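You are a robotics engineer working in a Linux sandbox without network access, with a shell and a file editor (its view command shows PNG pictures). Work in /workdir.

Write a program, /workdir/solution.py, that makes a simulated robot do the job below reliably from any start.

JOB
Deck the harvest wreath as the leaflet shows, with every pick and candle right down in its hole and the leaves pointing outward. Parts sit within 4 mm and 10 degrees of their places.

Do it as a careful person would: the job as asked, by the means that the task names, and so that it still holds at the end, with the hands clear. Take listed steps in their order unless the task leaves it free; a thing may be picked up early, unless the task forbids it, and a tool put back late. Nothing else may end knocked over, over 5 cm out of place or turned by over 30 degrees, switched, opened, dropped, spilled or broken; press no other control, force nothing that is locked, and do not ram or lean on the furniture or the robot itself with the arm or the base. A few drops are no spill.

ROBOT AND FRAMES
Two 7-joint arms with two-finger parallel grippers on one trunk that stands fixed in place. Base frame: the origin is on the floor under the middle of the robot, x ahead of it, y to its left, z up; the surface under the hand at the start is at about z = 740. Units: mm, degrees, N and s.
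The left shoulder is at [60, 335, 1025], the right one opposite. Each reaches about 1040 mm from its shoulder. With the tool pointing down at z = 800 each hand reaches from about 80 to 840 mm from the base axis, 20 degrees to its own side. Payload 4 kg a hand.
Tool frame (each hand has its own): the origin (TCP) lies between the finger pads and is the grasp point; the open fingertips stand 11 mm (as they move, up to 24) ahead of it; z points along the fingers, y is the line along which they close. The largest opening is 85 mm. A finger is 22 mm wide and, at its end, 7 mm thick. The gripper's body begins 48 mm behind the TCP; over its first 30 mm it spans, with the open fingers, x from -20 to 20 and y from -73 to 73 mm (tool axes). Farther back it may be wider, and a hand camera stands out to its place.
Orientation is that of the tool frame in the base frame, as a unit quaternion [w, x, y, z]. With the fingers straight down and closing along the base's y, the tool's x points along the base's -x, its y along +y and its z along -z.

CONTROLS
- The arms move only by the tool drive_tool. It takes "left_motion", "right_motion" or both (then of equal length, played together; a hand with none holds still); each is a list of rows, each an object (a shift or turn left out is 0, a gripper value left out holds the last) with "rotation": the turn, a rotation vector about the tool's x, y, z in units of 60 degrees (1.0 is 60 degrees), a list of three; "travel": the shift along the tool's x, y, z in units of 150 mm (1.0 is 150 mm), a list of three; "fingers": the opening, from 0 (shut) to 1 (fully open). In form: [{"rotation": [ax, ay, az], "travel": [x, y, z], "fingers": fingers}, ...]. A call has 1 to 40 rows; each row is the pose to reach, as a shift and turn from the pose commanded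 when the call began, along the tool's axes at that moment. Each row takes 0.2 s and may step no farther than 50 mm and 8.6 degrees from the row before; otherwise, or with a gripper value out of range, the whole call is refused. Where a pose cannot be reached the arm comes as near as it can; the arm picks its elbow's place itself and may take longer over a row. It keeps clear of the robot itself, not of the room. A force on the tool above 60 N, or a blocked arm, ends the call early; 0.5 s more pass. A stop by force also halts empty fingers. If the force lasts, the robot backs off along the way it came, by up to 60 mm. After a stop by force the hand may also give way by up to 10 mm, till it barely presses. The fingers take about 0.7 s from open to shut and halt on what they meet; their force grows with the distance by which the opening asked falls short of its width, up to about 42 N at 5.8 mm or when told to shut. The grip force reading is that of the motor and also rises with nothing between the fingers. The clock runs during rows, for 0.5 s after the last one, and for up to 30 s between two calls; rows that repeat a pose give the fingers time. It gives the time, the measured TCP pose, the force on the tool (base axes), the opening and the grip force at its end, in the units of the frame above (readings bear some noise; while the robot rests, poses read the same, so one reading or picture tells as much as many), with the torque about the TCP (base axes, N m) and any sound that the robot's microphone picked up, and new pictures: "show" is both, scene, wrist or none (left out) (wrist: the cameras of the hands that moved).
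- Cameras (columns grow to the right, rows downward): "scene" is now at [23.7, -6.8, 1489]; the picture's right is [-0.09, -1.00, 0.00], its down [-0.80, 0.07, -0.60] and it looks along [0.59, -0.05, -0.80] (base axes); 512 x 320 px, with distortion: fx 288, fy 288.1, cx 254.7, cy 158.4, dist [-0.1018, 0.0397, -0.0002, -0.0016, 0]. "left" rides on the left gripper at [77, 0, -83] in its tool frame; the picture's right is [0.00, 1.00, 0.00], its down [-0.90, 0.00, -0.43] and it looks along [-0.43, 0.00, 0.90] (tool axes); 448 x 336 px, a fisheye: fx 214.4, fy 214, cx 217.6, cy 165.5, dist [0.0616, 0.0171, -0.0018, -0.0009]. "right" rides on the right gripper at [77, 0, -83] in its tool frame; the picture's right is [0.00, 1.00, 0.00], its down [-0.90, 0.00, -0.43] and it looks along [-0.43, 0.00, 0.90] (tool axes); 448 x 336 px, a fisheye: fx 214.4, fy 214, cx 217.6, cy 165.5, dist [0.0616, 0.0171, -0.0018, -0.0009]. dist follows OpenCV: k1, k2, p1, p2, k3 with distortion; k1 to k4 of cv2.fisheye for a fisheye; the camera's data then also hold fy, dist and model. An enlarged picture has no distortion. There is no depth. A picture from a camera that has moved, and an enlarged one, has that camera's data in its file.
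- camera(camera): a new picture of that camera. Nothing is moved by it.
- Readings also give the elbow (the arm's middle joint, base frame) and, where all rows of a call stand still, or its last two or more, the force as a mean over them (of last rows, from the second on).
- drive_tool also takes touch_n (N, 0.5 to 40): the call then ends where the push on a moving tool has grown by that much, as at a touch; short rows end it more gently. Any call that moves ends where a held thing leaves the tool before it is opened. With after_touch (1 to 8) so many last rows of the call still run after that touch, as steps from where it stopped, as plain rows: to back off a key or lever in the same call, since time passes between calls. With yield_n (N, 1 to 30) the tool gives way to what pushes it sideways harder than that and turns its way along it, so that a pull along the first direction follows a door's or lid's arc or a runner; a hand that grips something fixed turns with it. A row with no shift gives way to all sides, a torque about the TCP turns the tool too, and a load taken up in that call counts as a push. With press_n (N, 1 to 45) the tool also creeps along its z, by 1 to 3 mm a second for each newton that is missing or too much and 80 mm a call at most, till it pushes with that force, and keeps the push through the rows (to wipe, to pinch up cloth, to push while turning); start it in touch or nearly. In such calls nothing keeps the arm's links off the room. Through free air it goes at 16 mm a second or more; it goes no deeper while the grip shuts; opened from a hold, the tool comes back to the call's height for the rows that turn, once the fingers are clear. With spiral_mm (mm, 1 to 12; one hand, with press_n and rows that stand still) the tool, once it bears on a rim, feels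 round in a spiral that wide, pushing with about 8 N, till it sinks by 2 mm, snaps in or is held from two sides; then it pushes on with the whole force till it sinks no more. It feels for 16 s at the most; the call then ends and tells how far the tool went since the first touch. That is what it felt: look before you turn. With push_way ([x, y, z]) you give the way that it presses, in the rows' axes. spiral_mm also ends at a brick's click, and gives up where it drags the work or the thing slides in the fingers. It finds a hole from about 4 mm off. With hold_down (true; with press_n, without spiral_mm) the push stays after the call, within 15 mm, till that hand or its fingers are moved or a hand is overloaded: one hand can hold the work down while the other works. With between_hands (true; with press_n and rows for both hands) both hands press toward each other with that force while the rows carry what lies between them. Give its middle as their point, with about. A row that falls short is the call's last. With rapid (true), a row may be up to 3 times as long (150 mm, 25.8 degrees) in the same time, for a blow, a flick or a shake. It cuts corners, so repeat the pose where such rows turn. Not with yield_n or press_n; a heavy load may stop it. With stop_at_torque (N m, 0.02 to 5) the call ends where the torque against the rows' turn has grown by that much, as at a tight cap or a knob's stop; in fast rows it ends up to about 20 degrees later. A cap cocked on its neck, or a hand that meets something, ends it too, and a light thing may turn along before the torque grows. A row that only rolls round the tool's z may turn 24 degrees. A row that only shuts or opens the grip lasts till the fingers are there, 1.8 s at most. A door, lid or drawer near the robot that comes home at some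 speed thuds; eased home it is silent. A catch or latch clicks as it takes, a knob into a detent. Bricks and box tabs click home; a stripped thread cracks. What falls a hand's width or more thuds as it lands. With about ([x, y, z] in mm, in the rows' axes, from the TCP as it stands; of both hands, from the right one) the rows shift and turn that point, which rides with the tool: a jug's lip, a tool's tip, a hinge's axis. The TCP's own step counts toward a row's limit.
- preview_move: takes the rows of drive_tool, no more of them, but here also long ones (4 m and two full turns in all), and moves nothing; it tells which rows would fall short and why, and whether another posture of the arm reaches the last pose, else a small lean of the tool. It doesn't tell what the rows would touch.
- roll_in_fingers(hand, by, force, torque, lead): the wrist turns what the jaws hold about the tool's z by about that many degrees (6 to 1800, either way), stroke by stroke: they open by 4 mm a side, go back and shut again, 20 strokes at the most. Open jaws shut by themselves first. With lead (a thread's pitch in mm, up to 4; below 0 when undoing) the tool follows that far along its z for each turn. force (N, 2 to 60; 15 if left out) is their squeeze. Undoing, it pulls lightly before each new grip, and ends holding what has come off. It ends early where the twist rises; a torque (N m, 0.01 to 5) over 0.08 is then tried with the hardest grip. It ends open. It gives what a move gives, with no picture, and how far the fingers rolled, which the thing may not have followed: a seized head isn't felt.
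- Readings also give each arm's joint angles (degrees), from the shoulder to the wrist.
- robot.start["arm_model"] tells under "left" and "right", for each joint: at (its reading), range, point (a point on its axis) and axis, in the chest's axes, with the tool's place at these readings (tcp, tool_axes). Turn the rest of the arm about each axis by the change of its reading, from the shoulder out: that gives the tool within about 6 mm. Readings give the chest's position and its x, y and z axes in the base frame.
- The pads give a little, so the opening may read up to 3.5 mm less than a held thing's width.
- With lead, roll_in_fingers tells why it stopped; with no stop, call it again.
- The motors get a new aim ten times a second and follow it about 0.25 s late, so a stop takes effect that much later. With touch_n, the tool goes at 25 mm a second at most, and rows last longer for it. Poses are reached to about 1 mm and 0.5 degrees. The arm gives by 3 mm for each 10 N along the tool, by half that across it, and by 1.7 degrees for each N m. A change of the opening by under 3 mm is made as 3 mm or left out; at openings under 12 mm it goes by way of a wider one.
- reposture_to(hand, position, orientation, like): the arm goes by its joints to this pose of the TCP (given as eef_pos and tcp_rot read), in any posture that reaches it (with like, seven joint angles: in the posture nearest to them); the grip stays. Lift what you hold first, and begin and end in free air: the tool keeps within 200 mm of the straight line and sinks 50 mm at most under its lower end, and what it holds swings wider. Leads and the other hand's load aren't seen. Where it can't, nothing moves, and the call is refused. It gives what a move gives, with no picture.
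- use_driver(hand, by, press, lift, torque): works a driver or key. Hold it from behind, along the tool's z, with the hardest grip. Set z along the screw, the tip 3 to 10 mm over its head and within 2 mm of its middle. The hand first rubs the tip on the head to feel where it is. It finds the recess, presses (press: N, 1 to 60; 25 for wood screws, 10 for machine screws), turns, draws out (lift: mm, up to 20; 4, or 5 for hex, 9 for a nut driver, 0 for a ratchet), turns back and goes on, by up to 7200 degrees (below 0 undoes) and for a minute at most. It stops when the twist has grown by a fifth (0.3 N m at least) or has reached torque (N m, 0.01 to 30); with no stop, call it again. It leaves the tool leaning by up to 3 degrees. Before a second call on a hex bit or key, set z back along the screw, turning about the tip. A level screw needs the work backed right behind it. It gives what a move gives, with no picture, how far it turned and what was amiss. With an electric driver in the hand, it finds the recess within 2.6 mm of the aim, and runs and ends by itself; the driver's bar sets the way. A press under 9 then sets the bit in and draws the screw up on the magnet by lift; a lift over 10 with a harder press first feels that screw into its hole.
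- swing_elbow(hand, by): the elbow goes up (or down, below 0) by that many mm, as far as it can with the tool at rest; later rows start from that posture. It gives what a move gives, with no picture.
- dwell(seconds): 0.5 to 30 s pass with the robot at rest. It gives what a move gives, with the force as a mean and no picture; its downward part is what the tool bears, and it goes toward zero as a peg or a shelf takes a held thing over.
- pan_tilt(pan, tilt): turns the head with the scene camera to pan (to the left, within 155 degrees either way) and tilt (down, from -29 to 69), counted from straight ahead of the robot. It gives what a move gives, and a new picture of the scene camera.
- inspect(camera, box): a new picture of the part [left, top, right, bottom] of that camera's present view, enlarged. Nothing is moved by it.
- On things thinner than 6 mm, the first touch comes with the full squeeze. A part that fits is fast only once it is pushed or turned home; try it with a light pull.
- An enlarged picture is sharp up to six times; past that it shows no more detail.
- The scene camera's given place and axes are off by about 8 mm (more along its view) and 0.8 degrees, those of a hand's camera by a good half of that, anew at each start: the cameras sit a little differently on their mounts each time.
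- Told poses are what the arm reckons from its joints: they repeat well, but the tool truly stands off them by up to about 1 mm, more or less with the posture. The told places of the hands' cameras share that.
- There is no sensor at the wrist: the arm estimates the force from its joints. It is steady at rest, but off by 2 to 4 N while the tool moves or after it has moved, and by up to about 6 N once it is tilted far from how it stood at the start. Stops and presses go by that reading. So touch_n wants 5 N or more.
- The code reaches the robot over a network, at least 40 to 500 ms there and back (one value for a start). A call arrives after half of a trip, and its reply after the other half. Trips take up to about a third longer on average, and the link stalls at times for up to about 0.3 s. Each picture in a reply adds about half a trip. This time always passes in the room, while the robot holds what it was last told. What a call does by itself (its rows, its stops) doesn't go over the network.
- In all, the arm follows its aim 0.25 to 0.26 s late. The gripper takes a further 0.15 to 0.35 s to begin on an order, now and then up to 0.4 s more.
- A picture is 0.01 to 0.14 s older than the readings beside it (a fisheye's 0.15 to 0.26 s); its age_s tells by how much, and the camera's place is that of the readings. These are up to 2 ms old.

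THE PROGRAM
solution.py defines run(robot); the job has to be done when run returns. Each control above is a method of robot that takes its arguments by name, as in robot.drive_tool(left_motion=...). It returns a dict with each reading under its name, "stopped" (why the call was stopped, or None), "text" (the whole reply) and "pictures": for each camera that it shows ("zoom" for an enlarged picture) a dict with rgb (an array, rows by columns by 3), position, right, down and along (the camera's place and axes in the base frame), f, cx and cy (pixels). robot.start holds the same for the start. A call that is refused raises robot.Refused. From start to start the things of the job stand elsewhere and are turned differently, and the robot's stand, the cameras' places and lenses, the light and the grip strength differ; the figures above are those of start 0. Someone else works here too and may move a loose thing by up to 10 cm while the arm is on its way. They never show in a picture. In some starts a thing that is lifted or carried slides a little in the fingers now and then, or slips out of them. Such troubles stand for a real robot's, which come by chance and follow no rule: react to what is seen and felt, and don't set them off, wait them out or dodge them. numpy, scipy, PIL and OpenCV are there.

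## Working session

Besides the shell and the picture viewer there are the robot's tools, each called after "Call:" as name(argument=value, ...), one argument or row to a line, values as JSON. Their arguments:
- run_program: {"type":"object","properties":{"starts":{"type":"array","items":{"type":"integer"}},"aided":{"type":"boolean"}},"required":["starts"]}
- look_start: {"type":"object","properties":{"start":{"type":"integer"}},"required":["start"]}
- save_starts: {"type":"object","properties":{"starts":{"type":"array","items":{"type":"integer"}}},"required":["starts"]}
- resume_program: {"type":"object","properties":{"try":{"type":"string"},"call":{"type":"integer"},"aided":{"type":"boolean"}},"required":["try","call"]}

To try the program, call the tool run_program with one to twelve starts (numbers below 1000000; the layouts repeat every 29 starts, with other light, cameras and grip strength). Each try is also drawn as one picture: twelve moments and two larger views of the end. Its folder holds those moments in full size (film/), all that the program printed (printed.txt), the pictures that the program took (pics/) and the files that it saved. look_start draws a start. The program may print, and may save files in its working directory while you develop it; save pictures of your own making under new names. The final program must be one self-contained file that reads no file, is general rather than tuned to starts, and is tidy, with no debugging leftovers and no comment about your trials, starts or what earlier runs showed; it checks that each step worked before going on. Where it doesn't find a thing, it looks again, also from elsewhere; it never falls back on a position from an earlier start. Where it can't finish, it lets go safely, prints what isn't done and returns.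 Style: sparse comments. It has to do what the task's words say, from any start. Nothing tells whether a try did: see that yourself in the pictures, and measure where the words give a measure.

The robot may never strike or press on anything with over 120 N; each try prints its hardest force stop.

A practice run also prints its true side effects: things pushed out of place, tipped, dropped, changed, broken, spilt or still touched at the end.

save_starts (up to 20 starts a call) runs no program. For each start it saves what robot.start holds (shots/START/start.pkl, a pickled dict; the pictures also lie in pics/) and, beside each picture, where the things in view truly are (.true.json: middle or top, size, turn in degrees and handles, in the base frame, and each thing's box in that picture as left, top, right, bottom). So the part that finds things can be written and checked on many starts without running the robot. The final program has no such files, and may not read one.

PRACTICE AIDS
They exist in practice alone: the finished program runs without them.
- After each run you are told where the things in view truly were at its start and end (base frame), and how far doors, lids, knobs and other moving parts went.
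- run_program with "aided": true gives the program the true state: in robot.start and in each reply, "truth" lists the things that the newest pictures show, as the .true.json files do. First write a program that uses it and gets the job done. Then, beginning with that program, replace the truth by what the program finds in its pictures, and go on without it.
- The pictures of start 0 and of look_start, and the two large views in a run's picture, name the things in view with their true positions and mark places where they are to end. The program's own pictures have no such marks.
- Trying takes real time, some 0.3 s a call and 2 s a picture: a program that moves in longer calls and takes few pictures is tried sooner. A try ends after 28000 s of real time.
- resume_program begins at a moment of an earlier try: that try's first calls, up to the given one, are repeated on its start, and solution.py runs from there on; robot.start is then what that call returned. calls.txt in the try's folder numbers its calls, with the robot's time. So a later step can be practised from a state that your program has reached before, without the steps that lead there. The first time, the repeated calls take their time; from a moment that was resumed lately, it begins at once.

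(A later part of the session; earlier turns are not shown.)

View /workdir/v/a.png

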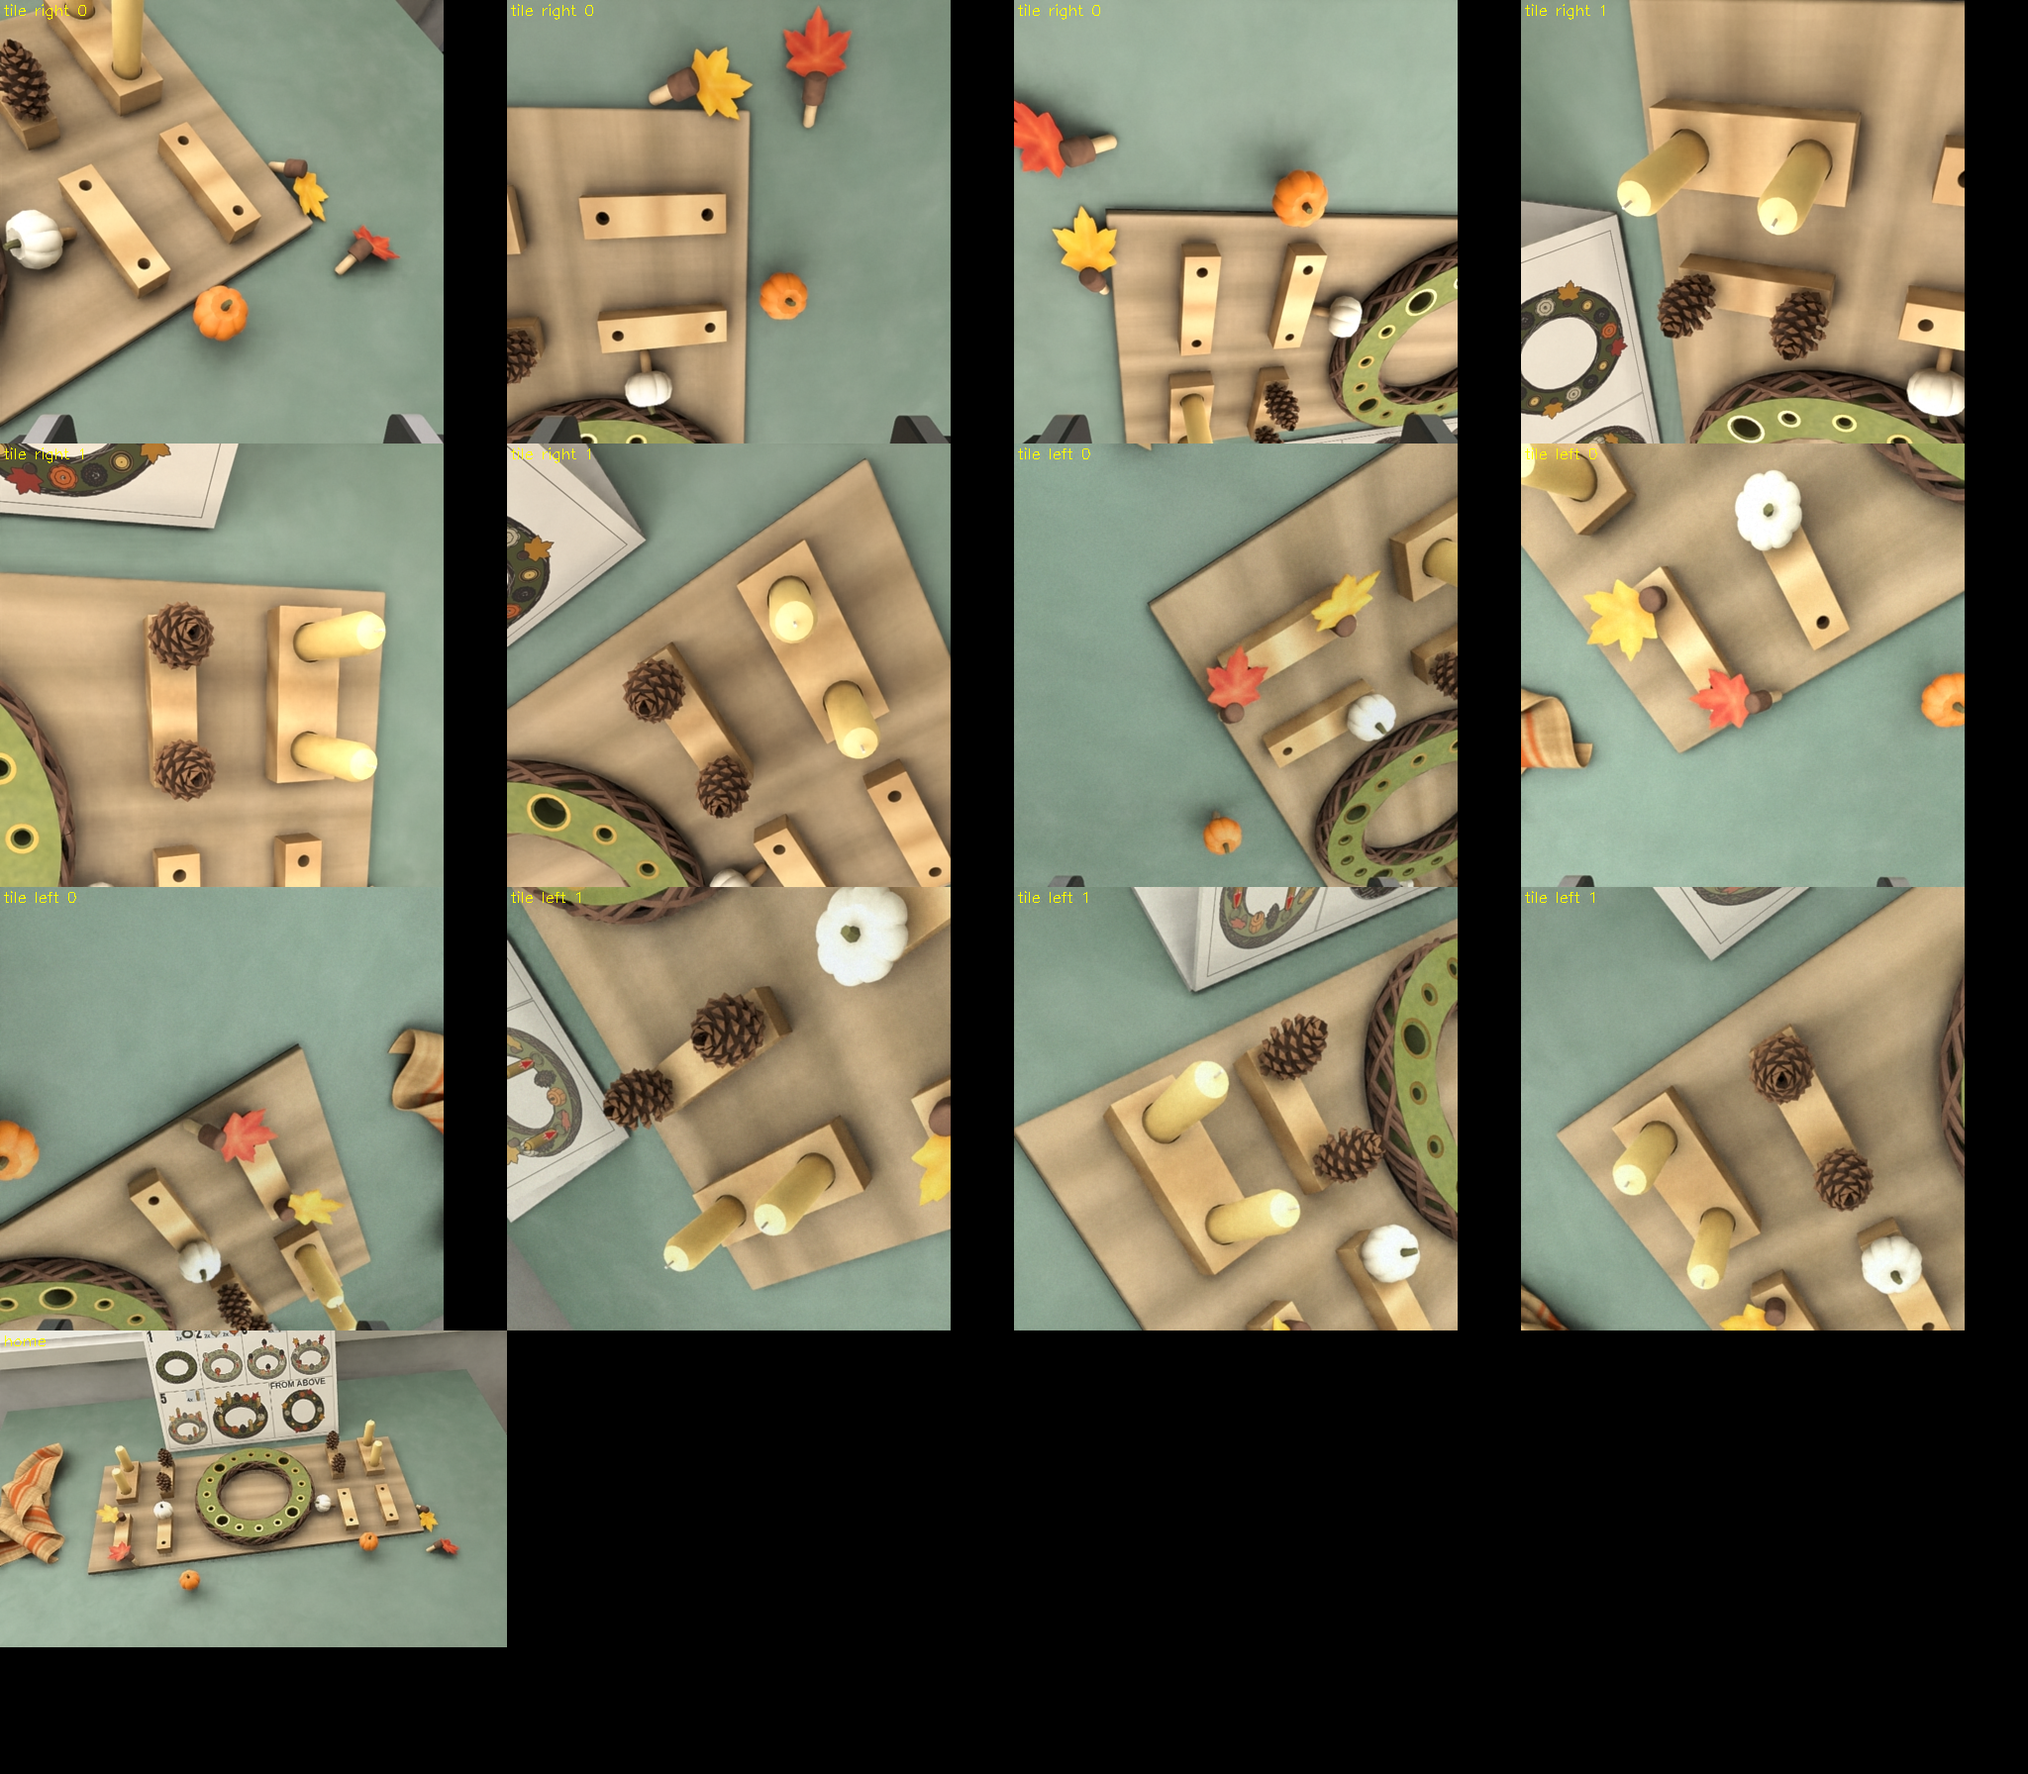

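Call:
run_program(
  starts=[30,31,32,34,35,37,38,39,40,51,54,56],
)

```text
start 30: the program ran to its end; ended at 130 s after 70 calls; force stops 0; side effects: none; picture: runs/010_start30/film.png
truly, at the start (base frame, mm): vine wreath ring middle [603.0, -7.0, 762.0], turned -90.0 degrees; beeswax candle middle [645.0, 267.0, 792.0], turned -90.0 degrees; red leaf pick middle [474.0, 232.0, 750.0], turned 112.0 degrees; orange pumpkin pick middle [401.0, 187.0, 766.0], turned 57.0 degrees; pine cone pick middle [640.0, 182.0, 783.0], turned -90.0 degrees; beeswax candle middle [710.0, 267.0, 792.0], turned -90.0 degrees; yellow leaf pick middle [570.0, 286.0, 779.0], turned 0.0 degrees; white pumpkin pick middle [570.0, 183.0, 777.0], turned -90.0 degrees; pine cone pick middle [710.0, 182.0, 783.0], turned -90.0 degrees; beeswax candle middle [641.0, -283.0, 792.0], turned -90.0 degrees; red leaf pick middle [535.0, -410.0, 745.0], turned -98.0 degrees; orange pumpkin pick middle [467.0, -233.0, 775.0], turned 149.0 degrees; pine cone pick middle [637.0, -198.0, 783.0], turned -90.0 degrees; beeswax candle middle [706.0, -283.0, 792.0], turned -90.0 degrees; yellow leaf pick middle [566.0, -300.0, 779.0], turned 180.0 degrees; white pumpkin pick middle [567.0, -197.0, 777.0], turned -90.0 degrees
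truly, at the end (base frame, mm): vine wreath ring middle [603.0, -7.0, 762.0], turned -90.0 degrees; beeswax candle middle [645.0, 267.0, 792.0], turned -90.0 degrees; red leaf pick middle [474.0, 232.0, 750.0], turned 112.0 degrees; orange pumpkin pick middle [401.0, 187.0, 766.0], turned 57.0 degrees; pine cone pick middle [640.0, 182.0, 783.0], turned -90.0 degrees; beeswax candle middle [710.0, 267.0, 792.0], turned -90.0 degrees; yellow leaf pick middle [570.0, 286.0, 779.0], turned 0.0 degrees; white pumpkin pick middle [570.0, 183.0, 777.0], turned -90.0 degrees; pine cone pick middle [710.0, 182.0, 783.0], turned -90.0 degrees; beeswax candle middle [641.0, -283.0, 792.0], turned -90.0 degrees; red leaf pick middle [535.0, -410.0, 745.0], turned -98.0 degrees; orange pumpkin pick middle [467.0, -233.0, 775.0], turned 149.0 degrees; pine cone pick middle [637.0, -198.0, 783.0], turned -90.0 degrees; beeswax candle middle [706.0, -283.0, 792.0], turned -90.0 degrees; yellow leaf pick middle [566.0, -300.0, 779.0], turned 180.0 degrees; white pumpkin pick middle [567.0, -197.0, 777.0], turned -90.0 degrees
ring [603.   -6.4 775.9] -0.5 [([0.6, 0.0, 0.3], [-3.7, 2.0, -0.8]), ([-0.6, -0.0, -0.3], [-2.8, -0.2, -9.2])] 1.428140857
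t 129.7 1.997551607

start 31: the program ran to its end; ended at 127 s after 69 calls; force stops 0; side effects: none; picture: runs/010_start31/film.png
truly, at the start (base frame, mm): vine wreath ring middle [605.0, -15.0, 762.0], turned -90.0 degrees; beeswax candle middle [645.0, 260.0, 792.0], turned -90.0 degrees; red leaf pick middle [444.0, 243.0, 749.0], turned -131.0 degrees; orange pumpkin pick middle [439.0, 135.0, 766.0], turned -156.0 degrees; pine cone pick middle [640.0, 175.0, 783.0], turned -90.0 degrees; beeswax candle middle [710.0, 260.0, 792.0], turned -90.0 degrees; yellow leaf pick middle [561.0, 262.0, 772.0], turned 173.0 degrees; white pumpkin pick middle [549.0, 195.0, 776.0], turned -30.0 degrees; pine cone pick middle [710.0, 175.0, 783.0], turned -90.0 degrees; beeswax candle middle [645.0, -290.0, 792.0], turned -90.0 degrees; red leaf pick middle [430.0, -351.0, 745.0], turned -107.0 degrees; orange pumpkin pick middle [458.0, -243.0, 766.0], turned -126.0 degrees; pine cone pick middle [640.0, -205.0, 783.0], turned -90.0 degrees; beeswax candle middle [710.0, -290.0, 792.0], turned -90.0 degrees; yellow leaf pick middle [570.0, -308.0, 779.0], turned -180.0 degrees; white pumpkin pick middle [585.0, -186.0, 777.0], turned -115.0 degrees
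truly, at the end (base frame, mm): vine wreath ring middle [605.0, -15.0, 762.0], turned -90.0 degrees; beeswax candle middle [645.0, 260.0, 792.0], turned -90.0 degrees; red leaf pick middle [444.0, 243.0, 749.0], turned -131.0 degrees; orange pumpkin pick middle [439.0, 135.0, 766.0], turned -156.0 degrees; pine cone pick middle [640.0, 175.0, 783.0], turned -90.0 degrees; beeswax candle middle [710.0, 260.0, 792.0], turned -90.0 degrees; yellow leaf pick middle [561.0, 262.0, 772.0], turned 173.0 degrees; white pumpkin pick middle [549.0, 195.0, 776.0], turned -30.0 degrees; pine cone pick middle [710.0, 175.0, 783.0], turned -90.0 degrees; beeswax candle middle [645.0, -290.0, 792.0], turned -90.0 degrees; red leaf pick middle [430.0, -351.0, 745.0], turned -107.0 degrees; orange pumpkin pick middle [458.0, -243.0, 766.0], turned -126.0 degrees; pine cone pick middle [640.0, -205.0, 783.0], turned -90.0 degrees; beeswax candle middle [710.0, -290.0, 792.0], turned -90.0 degrees; yellow leaf pick middle [570.0, -308.0, 779.0], turned -180.0 degrees; white pumpkin pick middle [585.0, -186.0, 777.0], turned -115.0 degrees
ring [605.  -15.2 775.6] 0.1 [([-0.5, -0.1, -0.2], [0.4, -0.0, 3.9]), ([0.5, 0.1, 0.2], [-3.7, 4.1, 4.2])] 1.6385847720000002
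t 127.3 2.212570282

start 32: the program ran to its end; ended at 128 s after 68 calls; force stops 0; side effects: none; picture: runs/010_start32/film.png
truly, at the start (base frame, mm): vine wreath ring middle [605.0, -15.0, 762.0], turned -90.0 degrees; beeswax candle middle [645.0, 260.0, 792.0], turned -90.0 degrees; red leaf pick middle [495.0, 244.0, 777.0], turned -116.0 degrees; orange pumpkin pick middle [474.0, 158.0, 775.0], turned 20.0 degrees; pine cone pick middle [640.0, 175.0, 783.0], turned -90.0 degrees; beeswax candle middle [710.0, 260.0, 792.0], turned -90.0 degrees; yellow leaf pick middle [570.0, 278.0, 779.0], turned 0.0 degrees; white pumpkin pick middle [570.0, 175.0, 777.0], turned -90.0 degrees; pine cone pick middle [710.0, 175.0, 783.0], turned -90.0 degrees; beeswax candle middle [645.0, -290.0, 792.0], turned -90.0 degrees; red leaf pick middle [489.0, -302.0, 763.0], turned 3.0 degrees; orange pumpkin pick middle [420.0, -225.0, 766.0], turned 161.0 degrees; pine cone pick middle [640.0, -205.0, 783.0], turned -90.0 degrees; beeswax candle middle [710.0, -290.0, 792.0], turned -90.0 degrees; yellow leaf pick middle [573.0, -382.0, 745.0], turned -80.0 degrees; white pumpkin pick middle [556.0, -185.0, 776.0], turned 65.0 degrees
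truly, at the end (base frame, mm): vine wreath ring middle [605.0, -15.0, 762.0], turned -90.0 degrees; beeswax candle middle [645.0, 260.0, 792.0], turned -90.0 degrees; red leaf pick middle [495.0, 244.0, 777.0], turned -116.0 degrees; orange pumpkin pick middle [474.0, 158.0, 775.0], turned 20.0 degrees; pine cone pick middle [640.0, 175.0, 783.0], turned -90.0 degrees; beeswax candle middle [710.0, 260.0, 792.0], turned -90.0 degrees; yellow leaf pick middle [570.0, 278.0, 779.0], turned 0.0 degrees; white pumpkin pick middle [570.0, 175.0, 777.0], turned -90.0 degrees; pine cone pick middle [710.0, 175.0, 783.0], turned -90.0 degrees; beeswax candle middle [645.0, -290.0, 792.0], turned -90.0 degrees; red leaf pick middle [489.0, -302.0, 763.0], turned 3.0 degrees; orange pumpkin pick middle [420.0, -225.0, 766.0], turned 161.0 degrees; pine cone pick middle [640.0, -205.0, 783.0], turned -90.0 degrees; beeswax candle middle [710.0, -290.0, 792.0], turned -90.0 degrees; yellow leaf pick middle [573.0, -382.0, 745.0], turned -80.0 degrees; white pumpkin pick middle [556.0, -185.0, 776.0], turned 65.0 degrees
ring [605.2 -14.6 775.6] 0.1 [([0.6, -0.7, -0.4], [-1.8, 1.6, 6.4]), ([-0.6, 0.7, 0.4], [0.2, -0.2, 6.0])] 1.556520277
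t 128.2 2.118128994

start 34: the program ran to its end; ended at 166 s after 68 calls; force stops 0; side effects: none; picture: runs/010_start34/film.png
truly, at the start (base frame, mm): vine wreath ring middle [604.0, -4.0, 762.0], turned -93.0 degrees; beeswax candle middle [656.0, 269.0, 792.0], turned -93.0 degrees; red leaf pick middle [493.0, 284.0, 758.0], turned -6.0 degrees; orange pumpkin pick middle [429.0, 243.0, 759.0], turned 32.0 degrees; pine cone pick middle [647.0, 184.0, 783.0], turned -93.0 degrees; beeswax candle middle [721.0, 266.0, 792.0], turned -93.0 degrees; yellow leaf pick middle [582.0, 290.0, 779.0], turned -3.0 degrees; white pumpkin pick middle [577.0, 187.0, 777.0], turned -93.0 degrees; pine cone pick middle [717.0, 181.0, 783.0], turned -93.0 degrees; beeswax candle middle [631.0, -281.0, 792.0], turned -93.0 degrees; red leaf pick middle [490.0, -325.0, 749.0], turned -38.0 degrees; orange pumpkin pick middle [410.0, -206.0, 766.0], turned -9.0 degrees; pine cone pick middle [630.0, -196.0, 783.0], turned -93.0 degrees; beeswax candle middle [696.0, -284.0, 792.0], turned -93.0 degrees; yellow leaf pick middle [555.0, -295.0, 779.0], turned 177.0 degrees; white pumpkin pick middle [560.0, -192.0, 777.0], turned -93.0 degrees
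truly, at the end (base frame, mm): vine wreath ring middle [604.0, -4.0, 762.0], turned -93.0 degrees; beeswax candle middle [656.0, 269.0, 792.0], turned -93.0 degrees; red leaf pick middle [493.0, 284.0, 758.0], turned -6.0 degrees; orange pumpkin pick middle [429.0, 243.0, 759.0], turned 32.0 degrees; pine cone pick middle [647.0, 184.0, 783.0], turned -93.0 degrees; beeswax candle middle [721.0, 266.0, 792.0], turned -93.0 degrees; yellow leaf pick middle [582.0, 290.0, 779.0], turned -3.0 degrees; white pumpkin pick middle [577.0, 187.0, 777.0], turned -93.0 degrees; pine cone pick middle [717.0, 181.0, 783.0], turned -93.0 degrees; beeswax candle middle [631.0, -281.0, 792.0], turned -93.0 degrees; red leaf pick middle [490.0, -325.0, 749.0], turned -38.0 degrees; orange pumpkin pick middle [410.0, -206.0, 766.0], turned -9.0 degrees; pine cone pick middle [630.0, -196.0, 783.0], turned -93.0 degrees; beeswax candle middle [696.0, -284.0, 792.0], turned -93.0 degrees; yellow leaf pick middle [555.0, -295.0, 779.0], turned 177.0 degrees; white pumpkin pick middle [560.0, -192.0, 777.0], turned -93.0 degrees
ring [603.8  -3.5 775.7] -2.6 [([0.6, 0.5, -0.4], [2.2, -1.9, -0.9]), ([-0.6, -0.5, 0.4], [0.5, -1.4, -1.1])] 1.4114628859999998
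t 165.5 1.9867748020000002

start 35: the program ran to its end; ended at 147 s after 67 calls; force stops 0; side effects: none; picture: runs/010_start35/film.png
truly, at the start (base frame, mm): vine wreath ring middle [605.0, -15.0, 762.0], turned -90.0 degrees; beeswax candle middle [645.0, 260.0, 792.0], turned -90.0 degrees; red leaf pick middle [435.0, 213.0, 749.0], turned -115.0 degrees; orange pumpkin pick middle [467.0, 159.0, 775.0], turned -25.0 degrees; pine cone pick middle [640.0, 175.0, 783.0], turned -90.0 degrees; beeswax candle middle [710.0, 260.0, 792.0], turned -90.0 degrees; yellow leaf pick middle [551.0, 281.0, 763.0], turned 116.0 degrees; white pumpkin pick middle [570.0, 175.0, 777.0], turned -90.0 degrees; pine cone pick middle [710.0, 175.0, 783.0], turned -90.0 degrees; beeswax candle middle [645.0, -290.0, 792.0], turned -90.0 degrees; red leaf pick middle [387.0, -303.0, 745.0], turned 120.0 degrees; orange pumpkin pick middle [433.0, -134.0, 766.0], turned 152.0 degrees; pine cone pick middle [640.0, -205.0, 783.0], turned -90.0 degrees; beeswax candle middle [710.0, -290.0, 792.0], turned -90.0 degrees; yellow leaf pick middle [570.0, -308.0, 779.0], turned -180.0 degrees; white pumpkin pick middle [581.0, -186.0, 777.0], turned 168.0 degrees
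truly, at the end (base frame, mm): vine wreath ring middle [605.0, -15.0, 762.0], turned -90.0 degrees; beeswax candle middle [645.0, 260.0, 792.0], turned -90.0 degrees; red leaf pick middle [435.0, 213.0, 749.0], turned -115.0 degrees; orange pumpkin pick middle [467.0, 159.0, 775.0], turned -25.0 degrees; pine cone pick middle [640.0, 175.0, 783.0], turned -90.0 degrees; beeswax candle middle [710.0, 260.0, 792.0], turned -90.0 degrees; yellow leaf pick middle [551.0, 281.0, 763.0], turned 116.0 degrees; white pumpkin pick middle [570.0, 175.0, 777.0], turned -90.0 degrees; pine cone pick middle [710.0, 175.0, 783.0], turned -90.0 degrees; beeswax candle middle [645.0, -290.0, 792.0], turned -90.0 degrees; red leaf pick middle [387.0, -303.0, 745.0], turned 120.0 degrees; orange pumpkin pick middle [433.0, -134.0, 766.0], turned 152.0 degrees; pine cone pick middle [640.0, -205.0, 783.0], turned -90.0 degrees; beeswax candle middle [710.0, -290.0, 792.0], turned -90.0 degrees; yellow leaf pick middle [570.0, -308.0, 779.0], turned -180.0 degrees; white pumpkin pick middle [581.0, -186.0, 777.0], turned 168.0 degrees
ring [605.6 -15.3 775.3] -0.0 [([0.2, -0.5, -0.4], [0.3, -2.1, 0.4]), ([-0.2, 0.5, 0.4], [1.0, -0.8, 2.3])] 1.404715935
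t 146.8 1.984367023

start 37: the program ran to its end; ended at 134 s after 69 calls; force stops 0; side effects: none; picture: runs/010_start37/film.png
truly, at the start (base frame, mm): vine wreath ring middle [619.0, -32.0, 762.0], turned 2.0 degrees; beeswax candle middle [645.0, 260.0, 792.0], turned -90.0 degrees; red leaf pick middle [411.0, 235.0, 745.0], turned 162.0 degrees; orange pumpkin pick middle [468.0, 143.0, 775.0], turned 168.0 degrees; pine cone pick middle [640.0, 175.0, 783.0], turned -90.0 degrees; beeswax candle middle [710.0, 260.0, 792.0], turned -90.0 degrees; yellow leaf pick middle [532.0, 311.0, 752.0], turned 46.0 degrees; white pumpkin pick middle [572.0, 154.0, 776.0], turned 95.0 degrees; pine cone pick middle [710.0, 175.0, 783.0], turned -90.0 degrees; beeswax candle middle [645.0, -290.0, 792.0], turned -90.0 degrees; red leaf pick middle [403.0, -338.0, 745.0], turned 145.0 degrees; orange pumpkin pick middle [453.0, -250.0, 766.0], turned -67.0 degrees; pine cone pick middle [640.0, -205.0, 783.0], turned -90.0 degrees; beeswax candle middle [710.0, -290.0, 792.0], turned -90.0 degrees; yellow leaf pick middle [551.0, -341.0, 750.0], turned 177.0 degrees; white pumpkin pick middle [570.0, -205.0, 777.0], turned -90.0 degrees
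truly, at the end (base frame, mm): vine wreath ring middle [619.0, -32.0, 762.0], turned 2.0 degrees; beeswax candle middle [645.0, 260.0, 792.0], turned -90.0 degrees; red leaf pick middle [411.0, 235.0, 745.0], turned 162.0 degrees; orange pumpkin pick middle [468.0, 143.0, 775.0], turned 168.0 degrees; pine cone pick middle [640.0, 175.0, 783.0], turned -90.0 degrees; beeswax candle middle [710.0, 260.0, 792.0], turned -90.0 degrees; yellow leaf pick middle [532.0, 311.0, 752.0], turned 46.0 degrees; white pumpkin pick middle [572.0, 154.0, 776.0], turned 95.0 degrees; pine cone pick middle [710.0, 175.0, 783.0], turned -90.0 degrees; beeswax candle middle [645.0, -290.0, 792.0], turned -90.0 degrees; red leaf pick middle [403.0, -338.0, 745.0], turned 145.0 degrees; orange pumpkin pick middle [453.0, -250.0, 766.0], turned -67.0 degrees; pine cone pick middle [640.0, -205.0, 783.0], turned -90.0 degrees; beeswax candle middle [710.0, -290.0, 792.0], turned -90.0 degrees; yellow leaf pick middle [551.0, -341.0, 750.0], turned 177.0 degrees; white pumpkin pick middle [570.0, -205.0, 777.0], turned -90.0 degrees
ring [619.  -32.  775.8] 2.1 [([-0.4, 0.1, -0.2], [-0.6, 0.7, 2.2]), ([0.4, -0.1, 0.2], [-1.9, -0.7, -1.6])] 1.5432894799999999
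t 134.1 2.105680361

start 38: the program ran to its end; ended at 128 s after 68 calls; force stops 0; side effects: none; picture: runs/010_start38/film.png
truly, at the start (base frame, mm): vine wreath ring middle [705.0, -72.0, 762.0], turned -90.0 degrees; beeswax candle middle [746.0, 203.0, 792.0], turned -90.0 degrees; red leaf pick middle [489.0, 205.0, 745.0], turned 101.0 degrees; orange pumpkin pick middle [511.0, 102.0, 766.0], turned 47.0 degrees; pine cone pick middle [741.0, 118.0, 783.0], turned -90.0 degrees; beeswax candle middle [811.0, 203.0, 792.0], turned -90.0 degrees; yellow leaf pick middle [686.0, 171.0, 754.0], turned -104.0 degrees; white pumpkin pick middle [671.0, 118.0, 777.0], turned -90.0 degrees; pine cone pick middle [858.0, 126.0, 761.0], turned 99.0 degrees; beeswax candle middle [744.0, -347.0, 792.0], turned -90.0 degrees; red leaf pick middle [558.0, -393.0, 750.0], turned 55.0 degrees; orange pumpkin pick middle [595.0, -301.0, 764.0], turned -125.0 degrees; pine cone pick middle [739.0, -262.0, 783.0], turned -90.0 degrees; beeswax candle middle [809.0, -347.0, 792.0], turned -90.0 degrees; yellow leaf pick middle [669.0, -364.0, 779.0], turned 180.0 degrees; white pumpkin pick middle [669.0, -262.0, 777.0], turned -90.0 degrees
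truly, at the end (base frame, mm): vine wreath ring middle [705.0, -72.0, 762.0], turned -90.0 degrees; beeswax candle middle [746.0, 203.0, 792.0], turned -90.0 degrees; red leaf pick middle [489.0, 205.0, 745.0], turned 101.0 degrees; orange pumpkin pick middle [511.0, 102.0, 766.0], turned 47.0 degrees; pine cone pick middle [741.0, 118.0, 783.0], turned -90.0 degrees; beeswax candle middle [811.0, 203.0, 792.0], turned -90.0 degrees; yellow leaf pick middle [686.0, 171.0, 754.0], turned -104.0 degrees; white pumpkin pick middle [671.0, 118.0, 777.0], turned -90.0 degrees; pine cone pick middle [858.0, 126.0, 761.0], turned 99.0 degrees; beeswax candle middle [744.0, -347.0, 792.0], turned -90.0 degrees; red leaf pick middle [558.0, -393.0, 750.0], turned 55.0 degrees; orange pumpkin pick middle [595.0, -301.0, 764.0], turned -125.0 degrees; pine cone pick middle [739.0, -262.0, 783.0], turned -90.0 degrees; beeswax candle middle [809.0, -347.0, 792.0], turned -90.0 degrees; yellow leaf pick middle [669.0, -364.0, 779.0], turned 180.0 degrees; white pumpkin pick middle [669.0, -262.0, 777.0], turned -90.0 degrees
ring [704.5 -71.8 775.8] -0.2 [([-0.4, 0.0, 0.0], [-2.4, 1.1, -0.8]), ([0.4, -0.0, -0.0], [-2.4, 0.3, -2.7])] 1.527342628
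t 127.2 2.0755760160000003

start 39: the program ran to its end; ended at 134 s after 69 calls; force stops 0; side effects: none; picture: runs/010_start39/film.png
truly, at the start (base frame, mm): vine wreath ring middle [666.0, -26.0, 762.0], turned 5.0 degrees; beeswax candle middle [695.0, 260.0, 792.0], turned -90.0 degrees; red leaf pick middle [524.0, 254.0, 750.0], turned 39.0 degrees; orange pumpkin pick middle [472.0, 167.0, 766.0], turned -152.0 degrees; pine cone pick middle [690.0, 175.0, 783.0], turned -90.0 degrees; beeswax candle middle [760.0, 260.0, 792.0], turned -90.0 degrees; yellow leaf pick middle [628.0, 254.0, 763.0], turned 22.0 degrees; white pumpkin pick middle [607.0, 146.0, 775.0], turned 145.0 degrees; pine cone pick middle [760.0, 175.0, 783.0], turned -90.0 degrees; beeswax candle middle [695.0, -290.0, 792.0], turned -90.0 degrees; red leaf pick middle [504.0, -380.0, 745.0], turned 122.0 degrees; orange pumpkin pick middle [518.0, -236.0, 775.0], turned 158.0 degrees; pine cone pick middle [690.0, -205.0, 783.0], turned -90.0 degrees; beeswax candle middle [760.0, -290.0, 792.0], turned -90.0 degrees; yellow leaf pick middle [634.0, -313.0, 760.0], turned -6.0 degrees; white pumpkin pick middle [608.0, -224.0, 777.0], turned -36.0 degrees
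truly, at the end (base frame, mm): vine wreath ring middle [666.0, -26.0, 762.0], turned 5.0 degrees; beeswax candle middle [695.0, 260.0, 792.0], turned -90.0 degrees; red leaf pick middle [524.0, 254.0, 750.0], turned 39.0 degrees; orange pumpkin pick middle [472.0, 167.0, 766.0], turned -152.0 degrees; pine cone pick middle [690.0, 175.0, 783.0], turned -90.0 degrees; beeswax candle middle [760.0, 260.0, 792.0], turned -90.0 degrees; yellow leaf pick middle [628.0, 254.0, 763.0], turned 22.0 degrees; white pumpkin pick middle [607.0, 146.0, 775.0], turned 145.0 degrees; pine cone pick middle [760.0, 175.0, 783.0], turned -90.0 degrees; beeswax candle middle [695.0, -290.0, 792.0], turned -90.0 degrees; red leaf pick middle [504.0, -380.0, 745.0], turned 122.0 degrees; orange pumpkin pick middle [518.0, -236.0, 775.0], turned 158.0 degrees; pine cone pick middle [690.0, -205.0, 783.0], turned -90.0 degrees; beeswax candle middle [760.0, -290.0, 792.0], turned -90.0 degrees; yellow leaf pick middle [634.0, -313.0, 760.0], turned -6.0 degrees; white pumpkin pick middle [608.0, -224.0, 777.0], turned -36.0 degrees
ring [666.8 -26.3 775.2] 4.6 [([-0.5, -0.5, 0.1], [-4.1, 2.4, -3.9]), ([0.5, 0.5, -0.1], [4.8, -1.4, -5.5])] 1.421846934
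t 133.8 2.007717788

start 40: the program ran to its end; ended at 144 s after 69 calls; force stops 0; side effects: none; picture: runs/010_start40/film.png
truly, at the start (base frame, mm): vine wreath ring middle [612.0, -60.0, 762.0], turned -91.0 degrees; beeswax candle middle [655.0, 214.0, 792.0], turned -91.0 degrees; red leaf pick middle [507.0, 238.0, 763.0], turned -178.0 degrees; orange pumpkin pick middle [524.0, 176.0, 767.0], turned 179.0 degrees; pine cone pick middle [649.0, 129.0, 783.0], turned -91.0 degrees; beeswax candle middle [720.0, 214.0, 792.0], turned -91.0 degrees; yellow leaf pick middle [581.0, 233.0, 779.0], turned -1.0 degrees; white pumpkin pick middle [579.0, 130.0, 777.0], turned -91.0 degrees; pine cone pick middle [763.0, 137.0, 766.0], turned 108.0 degrees; beeswax candle middle [649.0, -336.0, 792.0], turned -91.0 degrees; red leaf pick middle [457.0, -396.0, 745.0], turned 42.0 degrees; orange pumpkin pick middle [417.0, -285.0, 766.0], turned 96.0 degrees; pine cone pick middle [645.0, -251.0, 783.0], turned -91.0 degrees; beeswax candle middle [714.0, -336.0, 792.0], turned -91.0 degrees; yellow leaf pick middle [574.0, -353.0, 779.0], turned 179.0 degrees; white pumpkin pick middle [554.0, -294.0, 775.0], turned -11.0 degrees
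truly, at the end (base frame, mm): vine wreath ring middle [612.0, -60.0, 762.0], turned -91.0 degrees; beeswax candle middle [655.0, 214.0, 792.0], turned -91.0 degrees; red leaf pick middle [507.0, 238.0, 763.0], turned -178.0 degrees; orange pumpkin pick middle [524.0, 176.0, 767.0], turned 179.0 degrees; pine cone pick middle [649.0, 129.0, 783.0], turned -91.0 degrees; beeswax candle middle [720.0, 214.0, 792.0], turned -91.0 degrees; yellow leaf pick middle [581.0, 233.0, 779.0], turned -1.0 degrees; white pumpkin pick middle [579.0, 130.0, 777.0], turned -91.0 degrees; pine cone pick middle [763.0, 137.0, 766.0], turned 108.0 degrees; beeswax candle middle [649.0, -336.0, 792.0], turned -91.0 degrees; red leaf pick middle [457.0, -396.0, 745.0], turned 42.0 degrees; orange pumpkin pick middle [417.0, -285.0, 766.0], turned 96.0 degrees; pine cone pick middle [645.0, -251.0, 783.0], turned -91.0 degrees; beeswax candle middle [714.0, -336.0, 792.0], turned -91.0 degrees; yellow leaf pick middle [574.0, -353.0, 779.0], turned 179.0 degrees; white pumpkin pick middle [554.0, -294.0, 775.0], turned -11.0 degrees
ring [612.6 -61.3 776.1] -0.6 [([-0.7, 0.4, -0.2], [2.2, 0.6, 4.3]), ([0.7, -0.4, 0.2], [-1.0, 3.1, 2.6])] 1.626303638
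t 143.7 2.2304595910000002

start 51: the program ran to its end; ended at 154 s after 68 calls; force stops 0; side effects: none; picture: runs/010_start51/film.png
truly, at the start (base frame, mm): vine wreath ring middle [605.0, -115.0, 762.0], turned -90.0 degrees; beeswax candle middle [645.0, 160.0, 792.0], turned -90.0 degrees; red leaf pick middle [457.0, 169.0, 749.0], turned -29.0 degrees; orange pumpkin pick middle [467.0, 59.0, 765.0], turned 167.0 degrees; pine cone pick middle [640.0, 75.0, 783.0], turned -90.0 degrees; beeswax candle middle [710.0, 160.0, 792.0], turned -90.0 degrees; yellow leaf pick middle [560.0, 144.0, 763.0], turned 73.0 degrees; white pumpkin pick middle [570.0, 75.0, 777.0], turned -90.0 degrees; pine cone pick middle [710.0, 75.0, 783.0], turned -90.0 degrees; beeswax candle middle [645.0, -390.0, 792.0], turned -90.0 degrees; red leaf pick middle [441.0, -422.0, 755.0], turned -144.0 degrees; orange pumpkin pick middle [416.0, -230.0, 766.0], turned -72.0 degrees; pine cone pick middle [640.0, -305.0, 783.0], turned -90.0 degrees; beeswax candle middle [710.0, -390.0, 792.0], turned -90.0 degrees; yellow leaf pick middle [552.0, -443.0, 750.0], turned -167.0 degrees; white pumpkin pick middle [570.0, -305.0, 777.0], turned -90.0 degrees
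truly, at the end (base frame, mm): vine wreath ring middle [605.0, -115.0, 762.0], turned -90.0 degrees; beeswax candle middle [645.0, 160.0, 792.0], turned -90.0 degrees; red leaf pick middle [457.0, 169.0, 749.0], turned -29.0 degrees; orange pumpkin pick middle [467.0, 59.0, 765.0], turned 167.0 degrees; pine cone pick middle [640.0, 75.0, 783.0], turned -90.0 degrees; beeswax candle middle [710.0, 160.0, 792.0], turned -90.0 degrees; yellow leaf pick middle [560.0, 144.0, 763.0], turned 73.0 degrees; white pumpkin pick middle [570.0, 75.0, 777.0], turned -90.0 degrees; pine cone pick middle [710.0, 75.0, 783.0], turned -90.0 degrees; beeswax candle middle [645.0, -390.0, 792.0], turned -90.0 degrees; red leaf pick middle [441.0, -422.0, 755.0], turned -144.0 degrees; orange pumpkin pick middle [416.0, -230.0, 766.0], turned -72.0 degrees; pine cone pick middle [640.0, -305.0, 783.0], turned -90.0 degrees; beeswax candle middle [710.0, -390.0, 792.0], turned -90.0 degrees; yellow leaf pick middle [552.0, -443.0, 750.0], turned -167.0 degrees; white pumpkin pick middle [570.0, -305.0, 777.0], turned -90.0 degrees
ring [ 604.6 -114.4  775.4] 0.2 [([-0.5, -0.3, -0.1], [-3.2, -0.7, -10.7]), ([0.5, 0.3, 0.1], [1.1, 0.5, -2.3])] 1.444641436
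t 153.0 2.030369621

start 54: the program ran to its end; ended at 129 s after 69 calls; force stops 0; side effects: none; picture: runs/010_start54/film.png
truly, at the start (base frame, mm): vine wreath ring middle [605.0, -65.0, 762.0], turned -90.0 degrees; beeswax candle middle [645.0, 210.0, 792.0], turned -90.0 degrees; red leaf pick middle [414.0, 256.0, 745.0], turned 23.0 degrees; orange pumpkin pick middle [418.0, 107.0, 766.0], turned 156.0 degrees; pine cone pick middle [640.0, 125.0, 783.0], turned -90.0 degrees; beeswax candle middle [710.0, 210.0, 792.0], turned -90.0 degrees; yellow leaf pick middle [570.0, 228.0, 779.0], turned 0.0 degrees; white pumpkin pick middle [559.0, 154.0, 775.0], turned 150.0 degrees; pine cone pick middle [710.0, 125.0, 783.0], turned -90.0 degrees; beeswax candle middle [645.0, -340.0, 792.0], turned -90.0 degrees; red leaf pick middle [420.0, -430.0, 745.0], turned 180.0 degrees; orange pumpkin pick middle [459.0, -314.0, 766.0], turned -172.0 degrees; pine cone pick middle [640.0, -255.0, 783.0], turned -90.0 degrees; beeswax candle middle [710.0, -340.0, 792.0], turned -90.0 degrees; yellow leaf pick middle [572.0, -432.0, 755.0], turned -45.0 degrees; white pumpkin pick middle [570.0, -255.0, 777.0], turned -90.0 degrees
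truly, at the end (base frame, mm): vine wreath ring middle [605.0, -65.0, 762.0], turned -90.0 degrees; beeswax candle middle [645.0, 210.0, 792.0], turned -90.0 degrees; red leaf pick middle [414.0, 256.0, 745.0], turned 23.0 degrees; orange pumpkin pick middle [418.0, 107.0, 766.0], turned 156.0 degrees; pine cone pick middle [640.0, 125.0, 783.0], turned -90.0 degrees; beeswax candle middle [710.0, 210.0, 792.0], turned -90.0 degrees; yellow leaf pick middle [570.0, 228.0, 779.0], turned 0.0 degrees; white pumpkin pick middle [559.0, 154.0, 775.0], turned 150.0 degrees; pine cone pick middle [710.0, 125.0, 783.0], turned -90.0 degrees; beeswax candle middle [645.0, -340.0, 792.0], turned -90.0 degrees; red leaf pick middle [420.0, -430.0, 745.0], turned 180.0 degrees; orange pumpkin pick middle [459.0, -314.0, 766.0], turned -172.0 degrees; pine cone pick middle [640.0, -255.0, 783.0], turned -90.0 degrees; beeswax candle middle [710.0, -340.0, 792.0], turned -90.0 degrees; yellow leaf pick middle [572.0, -432.0, 755.0], turned -45.0 degrees; white pumpkin pick middle [570.0, -255.0, 777.0], turned -90.0 degrees
ring [604.3 -65.1 774.7] -0.1 [([1.3, 0.0, -0.2], [2.0, 0.8, 12.3]), ([-1.3, -0.0, 0.2], [-3.8, -0.3, -3.8])] 1.5498248009999998
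t 128.5 2.1211356489999997

start 56: the program ran to its end; ended at 138 s after 68 calls; force stops 0; side effects: none; picture: runs/010_start56/film.png
truly, at the start (base frame, mm): vine wreath ring middle [620.0, -2.0, 762.0], turned 178.0 degrees; beeswax candle middle [645.0, 260.0, 792.0], turned -90.0 degrees; red leaf pick middle [411.0, 296.0, 745.0], turned 87.0 degrees; orange pumpkin pick middle [449.0, 172.0, 766.0], turned 105.0 degrees; pine cone pick middle [640.0, 175.0, 783.0], turned -90.0 degrees; beeswax candle middle [710.0, 260.0, 792.0], turned -90.0 degrees; yellow leaf pick middle [559.0, 266.0, 763.0], turned 172.0 degrees; white pumpkin pick middle [570.0, 175.0, 777.0], turned -90.0 degrees; pine cone pick middle [710.0, 175.0, 783.0], turned -90.0 degrees; beeswax candle middle [645.0, -290.0, 792.0], turned -90.0 degrees; red leaf pick middle [435.0, -336.0, 745.0], turned -161.0 degrees; orange pumpkin pick middle [473.0, -207.0, 775.0], turned -74.0 degrees; pine cone pick middle [665.0, -157.0, 765.0], turned -16.0 degrees; beeswax candle middle [710.0, -290.0, 792.0], turned -90.0 degrees; yellow leaf pick middle [537.0, -302.0, 763.0], turned 19.0 degrees; white pumpkin pick middle [570.0, -205.0, 777.0], turned -90.0 degrees
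truly, at the end (base frame, mm): vine wreath ring middle [620.0, -2.0, 762.0], turned 178.0 degrees; beeswax candle middle [645.0, 260.0, 792.0], turned -90.0 degrees; red leaf pick middle [411.0, 296.0, 745.0], turned 87.0 degrees; orange pumpkin pick middle [449.0, 172.0, 766.0], turned 105.0 degrees; pine cone pick middle [640.0, 175.0, 783.0], turned -90.0 degrees; beeswax candle middle [710.0, 260.0, 792.0], turned -90.0 degrees; yellow leaf pick middle [559.0, 266.0, 763.0], turned 172.0 degrees; white pumpkin pick middle [570.0, 175.0, 777.0], turned -90.0 degrees; pine cone pick middle [710.0, 175.0, 783.0], turned -90.0 degrees; beeswax candle middle [645.0, -290.0, 792.0], turned -90.0 degrees; red leaf pick middle [435.0, -336.0, 745.0], turned -161.0 degrees; orange pumpkin pick middle [473.0, -207.0, 775.0], turned -74.0 degrees; pine cone pick middle [665.0, -157.0, 765.0], turned -16.0 degrees; beeswax candle middle [710.0, -290.0, 792.0], turned -90.0 degrees; yellow leaf pick middle [537.0, -302.0, 763.0], turned 19.0 degrees; white pumpkin pick middle [570.0, -205.0, 777.0], turned -90.0 degrees
ring [619.2  -1.5 774.9] -1.5 [([-0.6, 0.8, -0.0], [-2.0, -0.9, -5.1]), ([0.6, -0.8, 0.0], [1.7, 1.2, 6.2])] 1.474850353
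t 137.2 2.053013429
```

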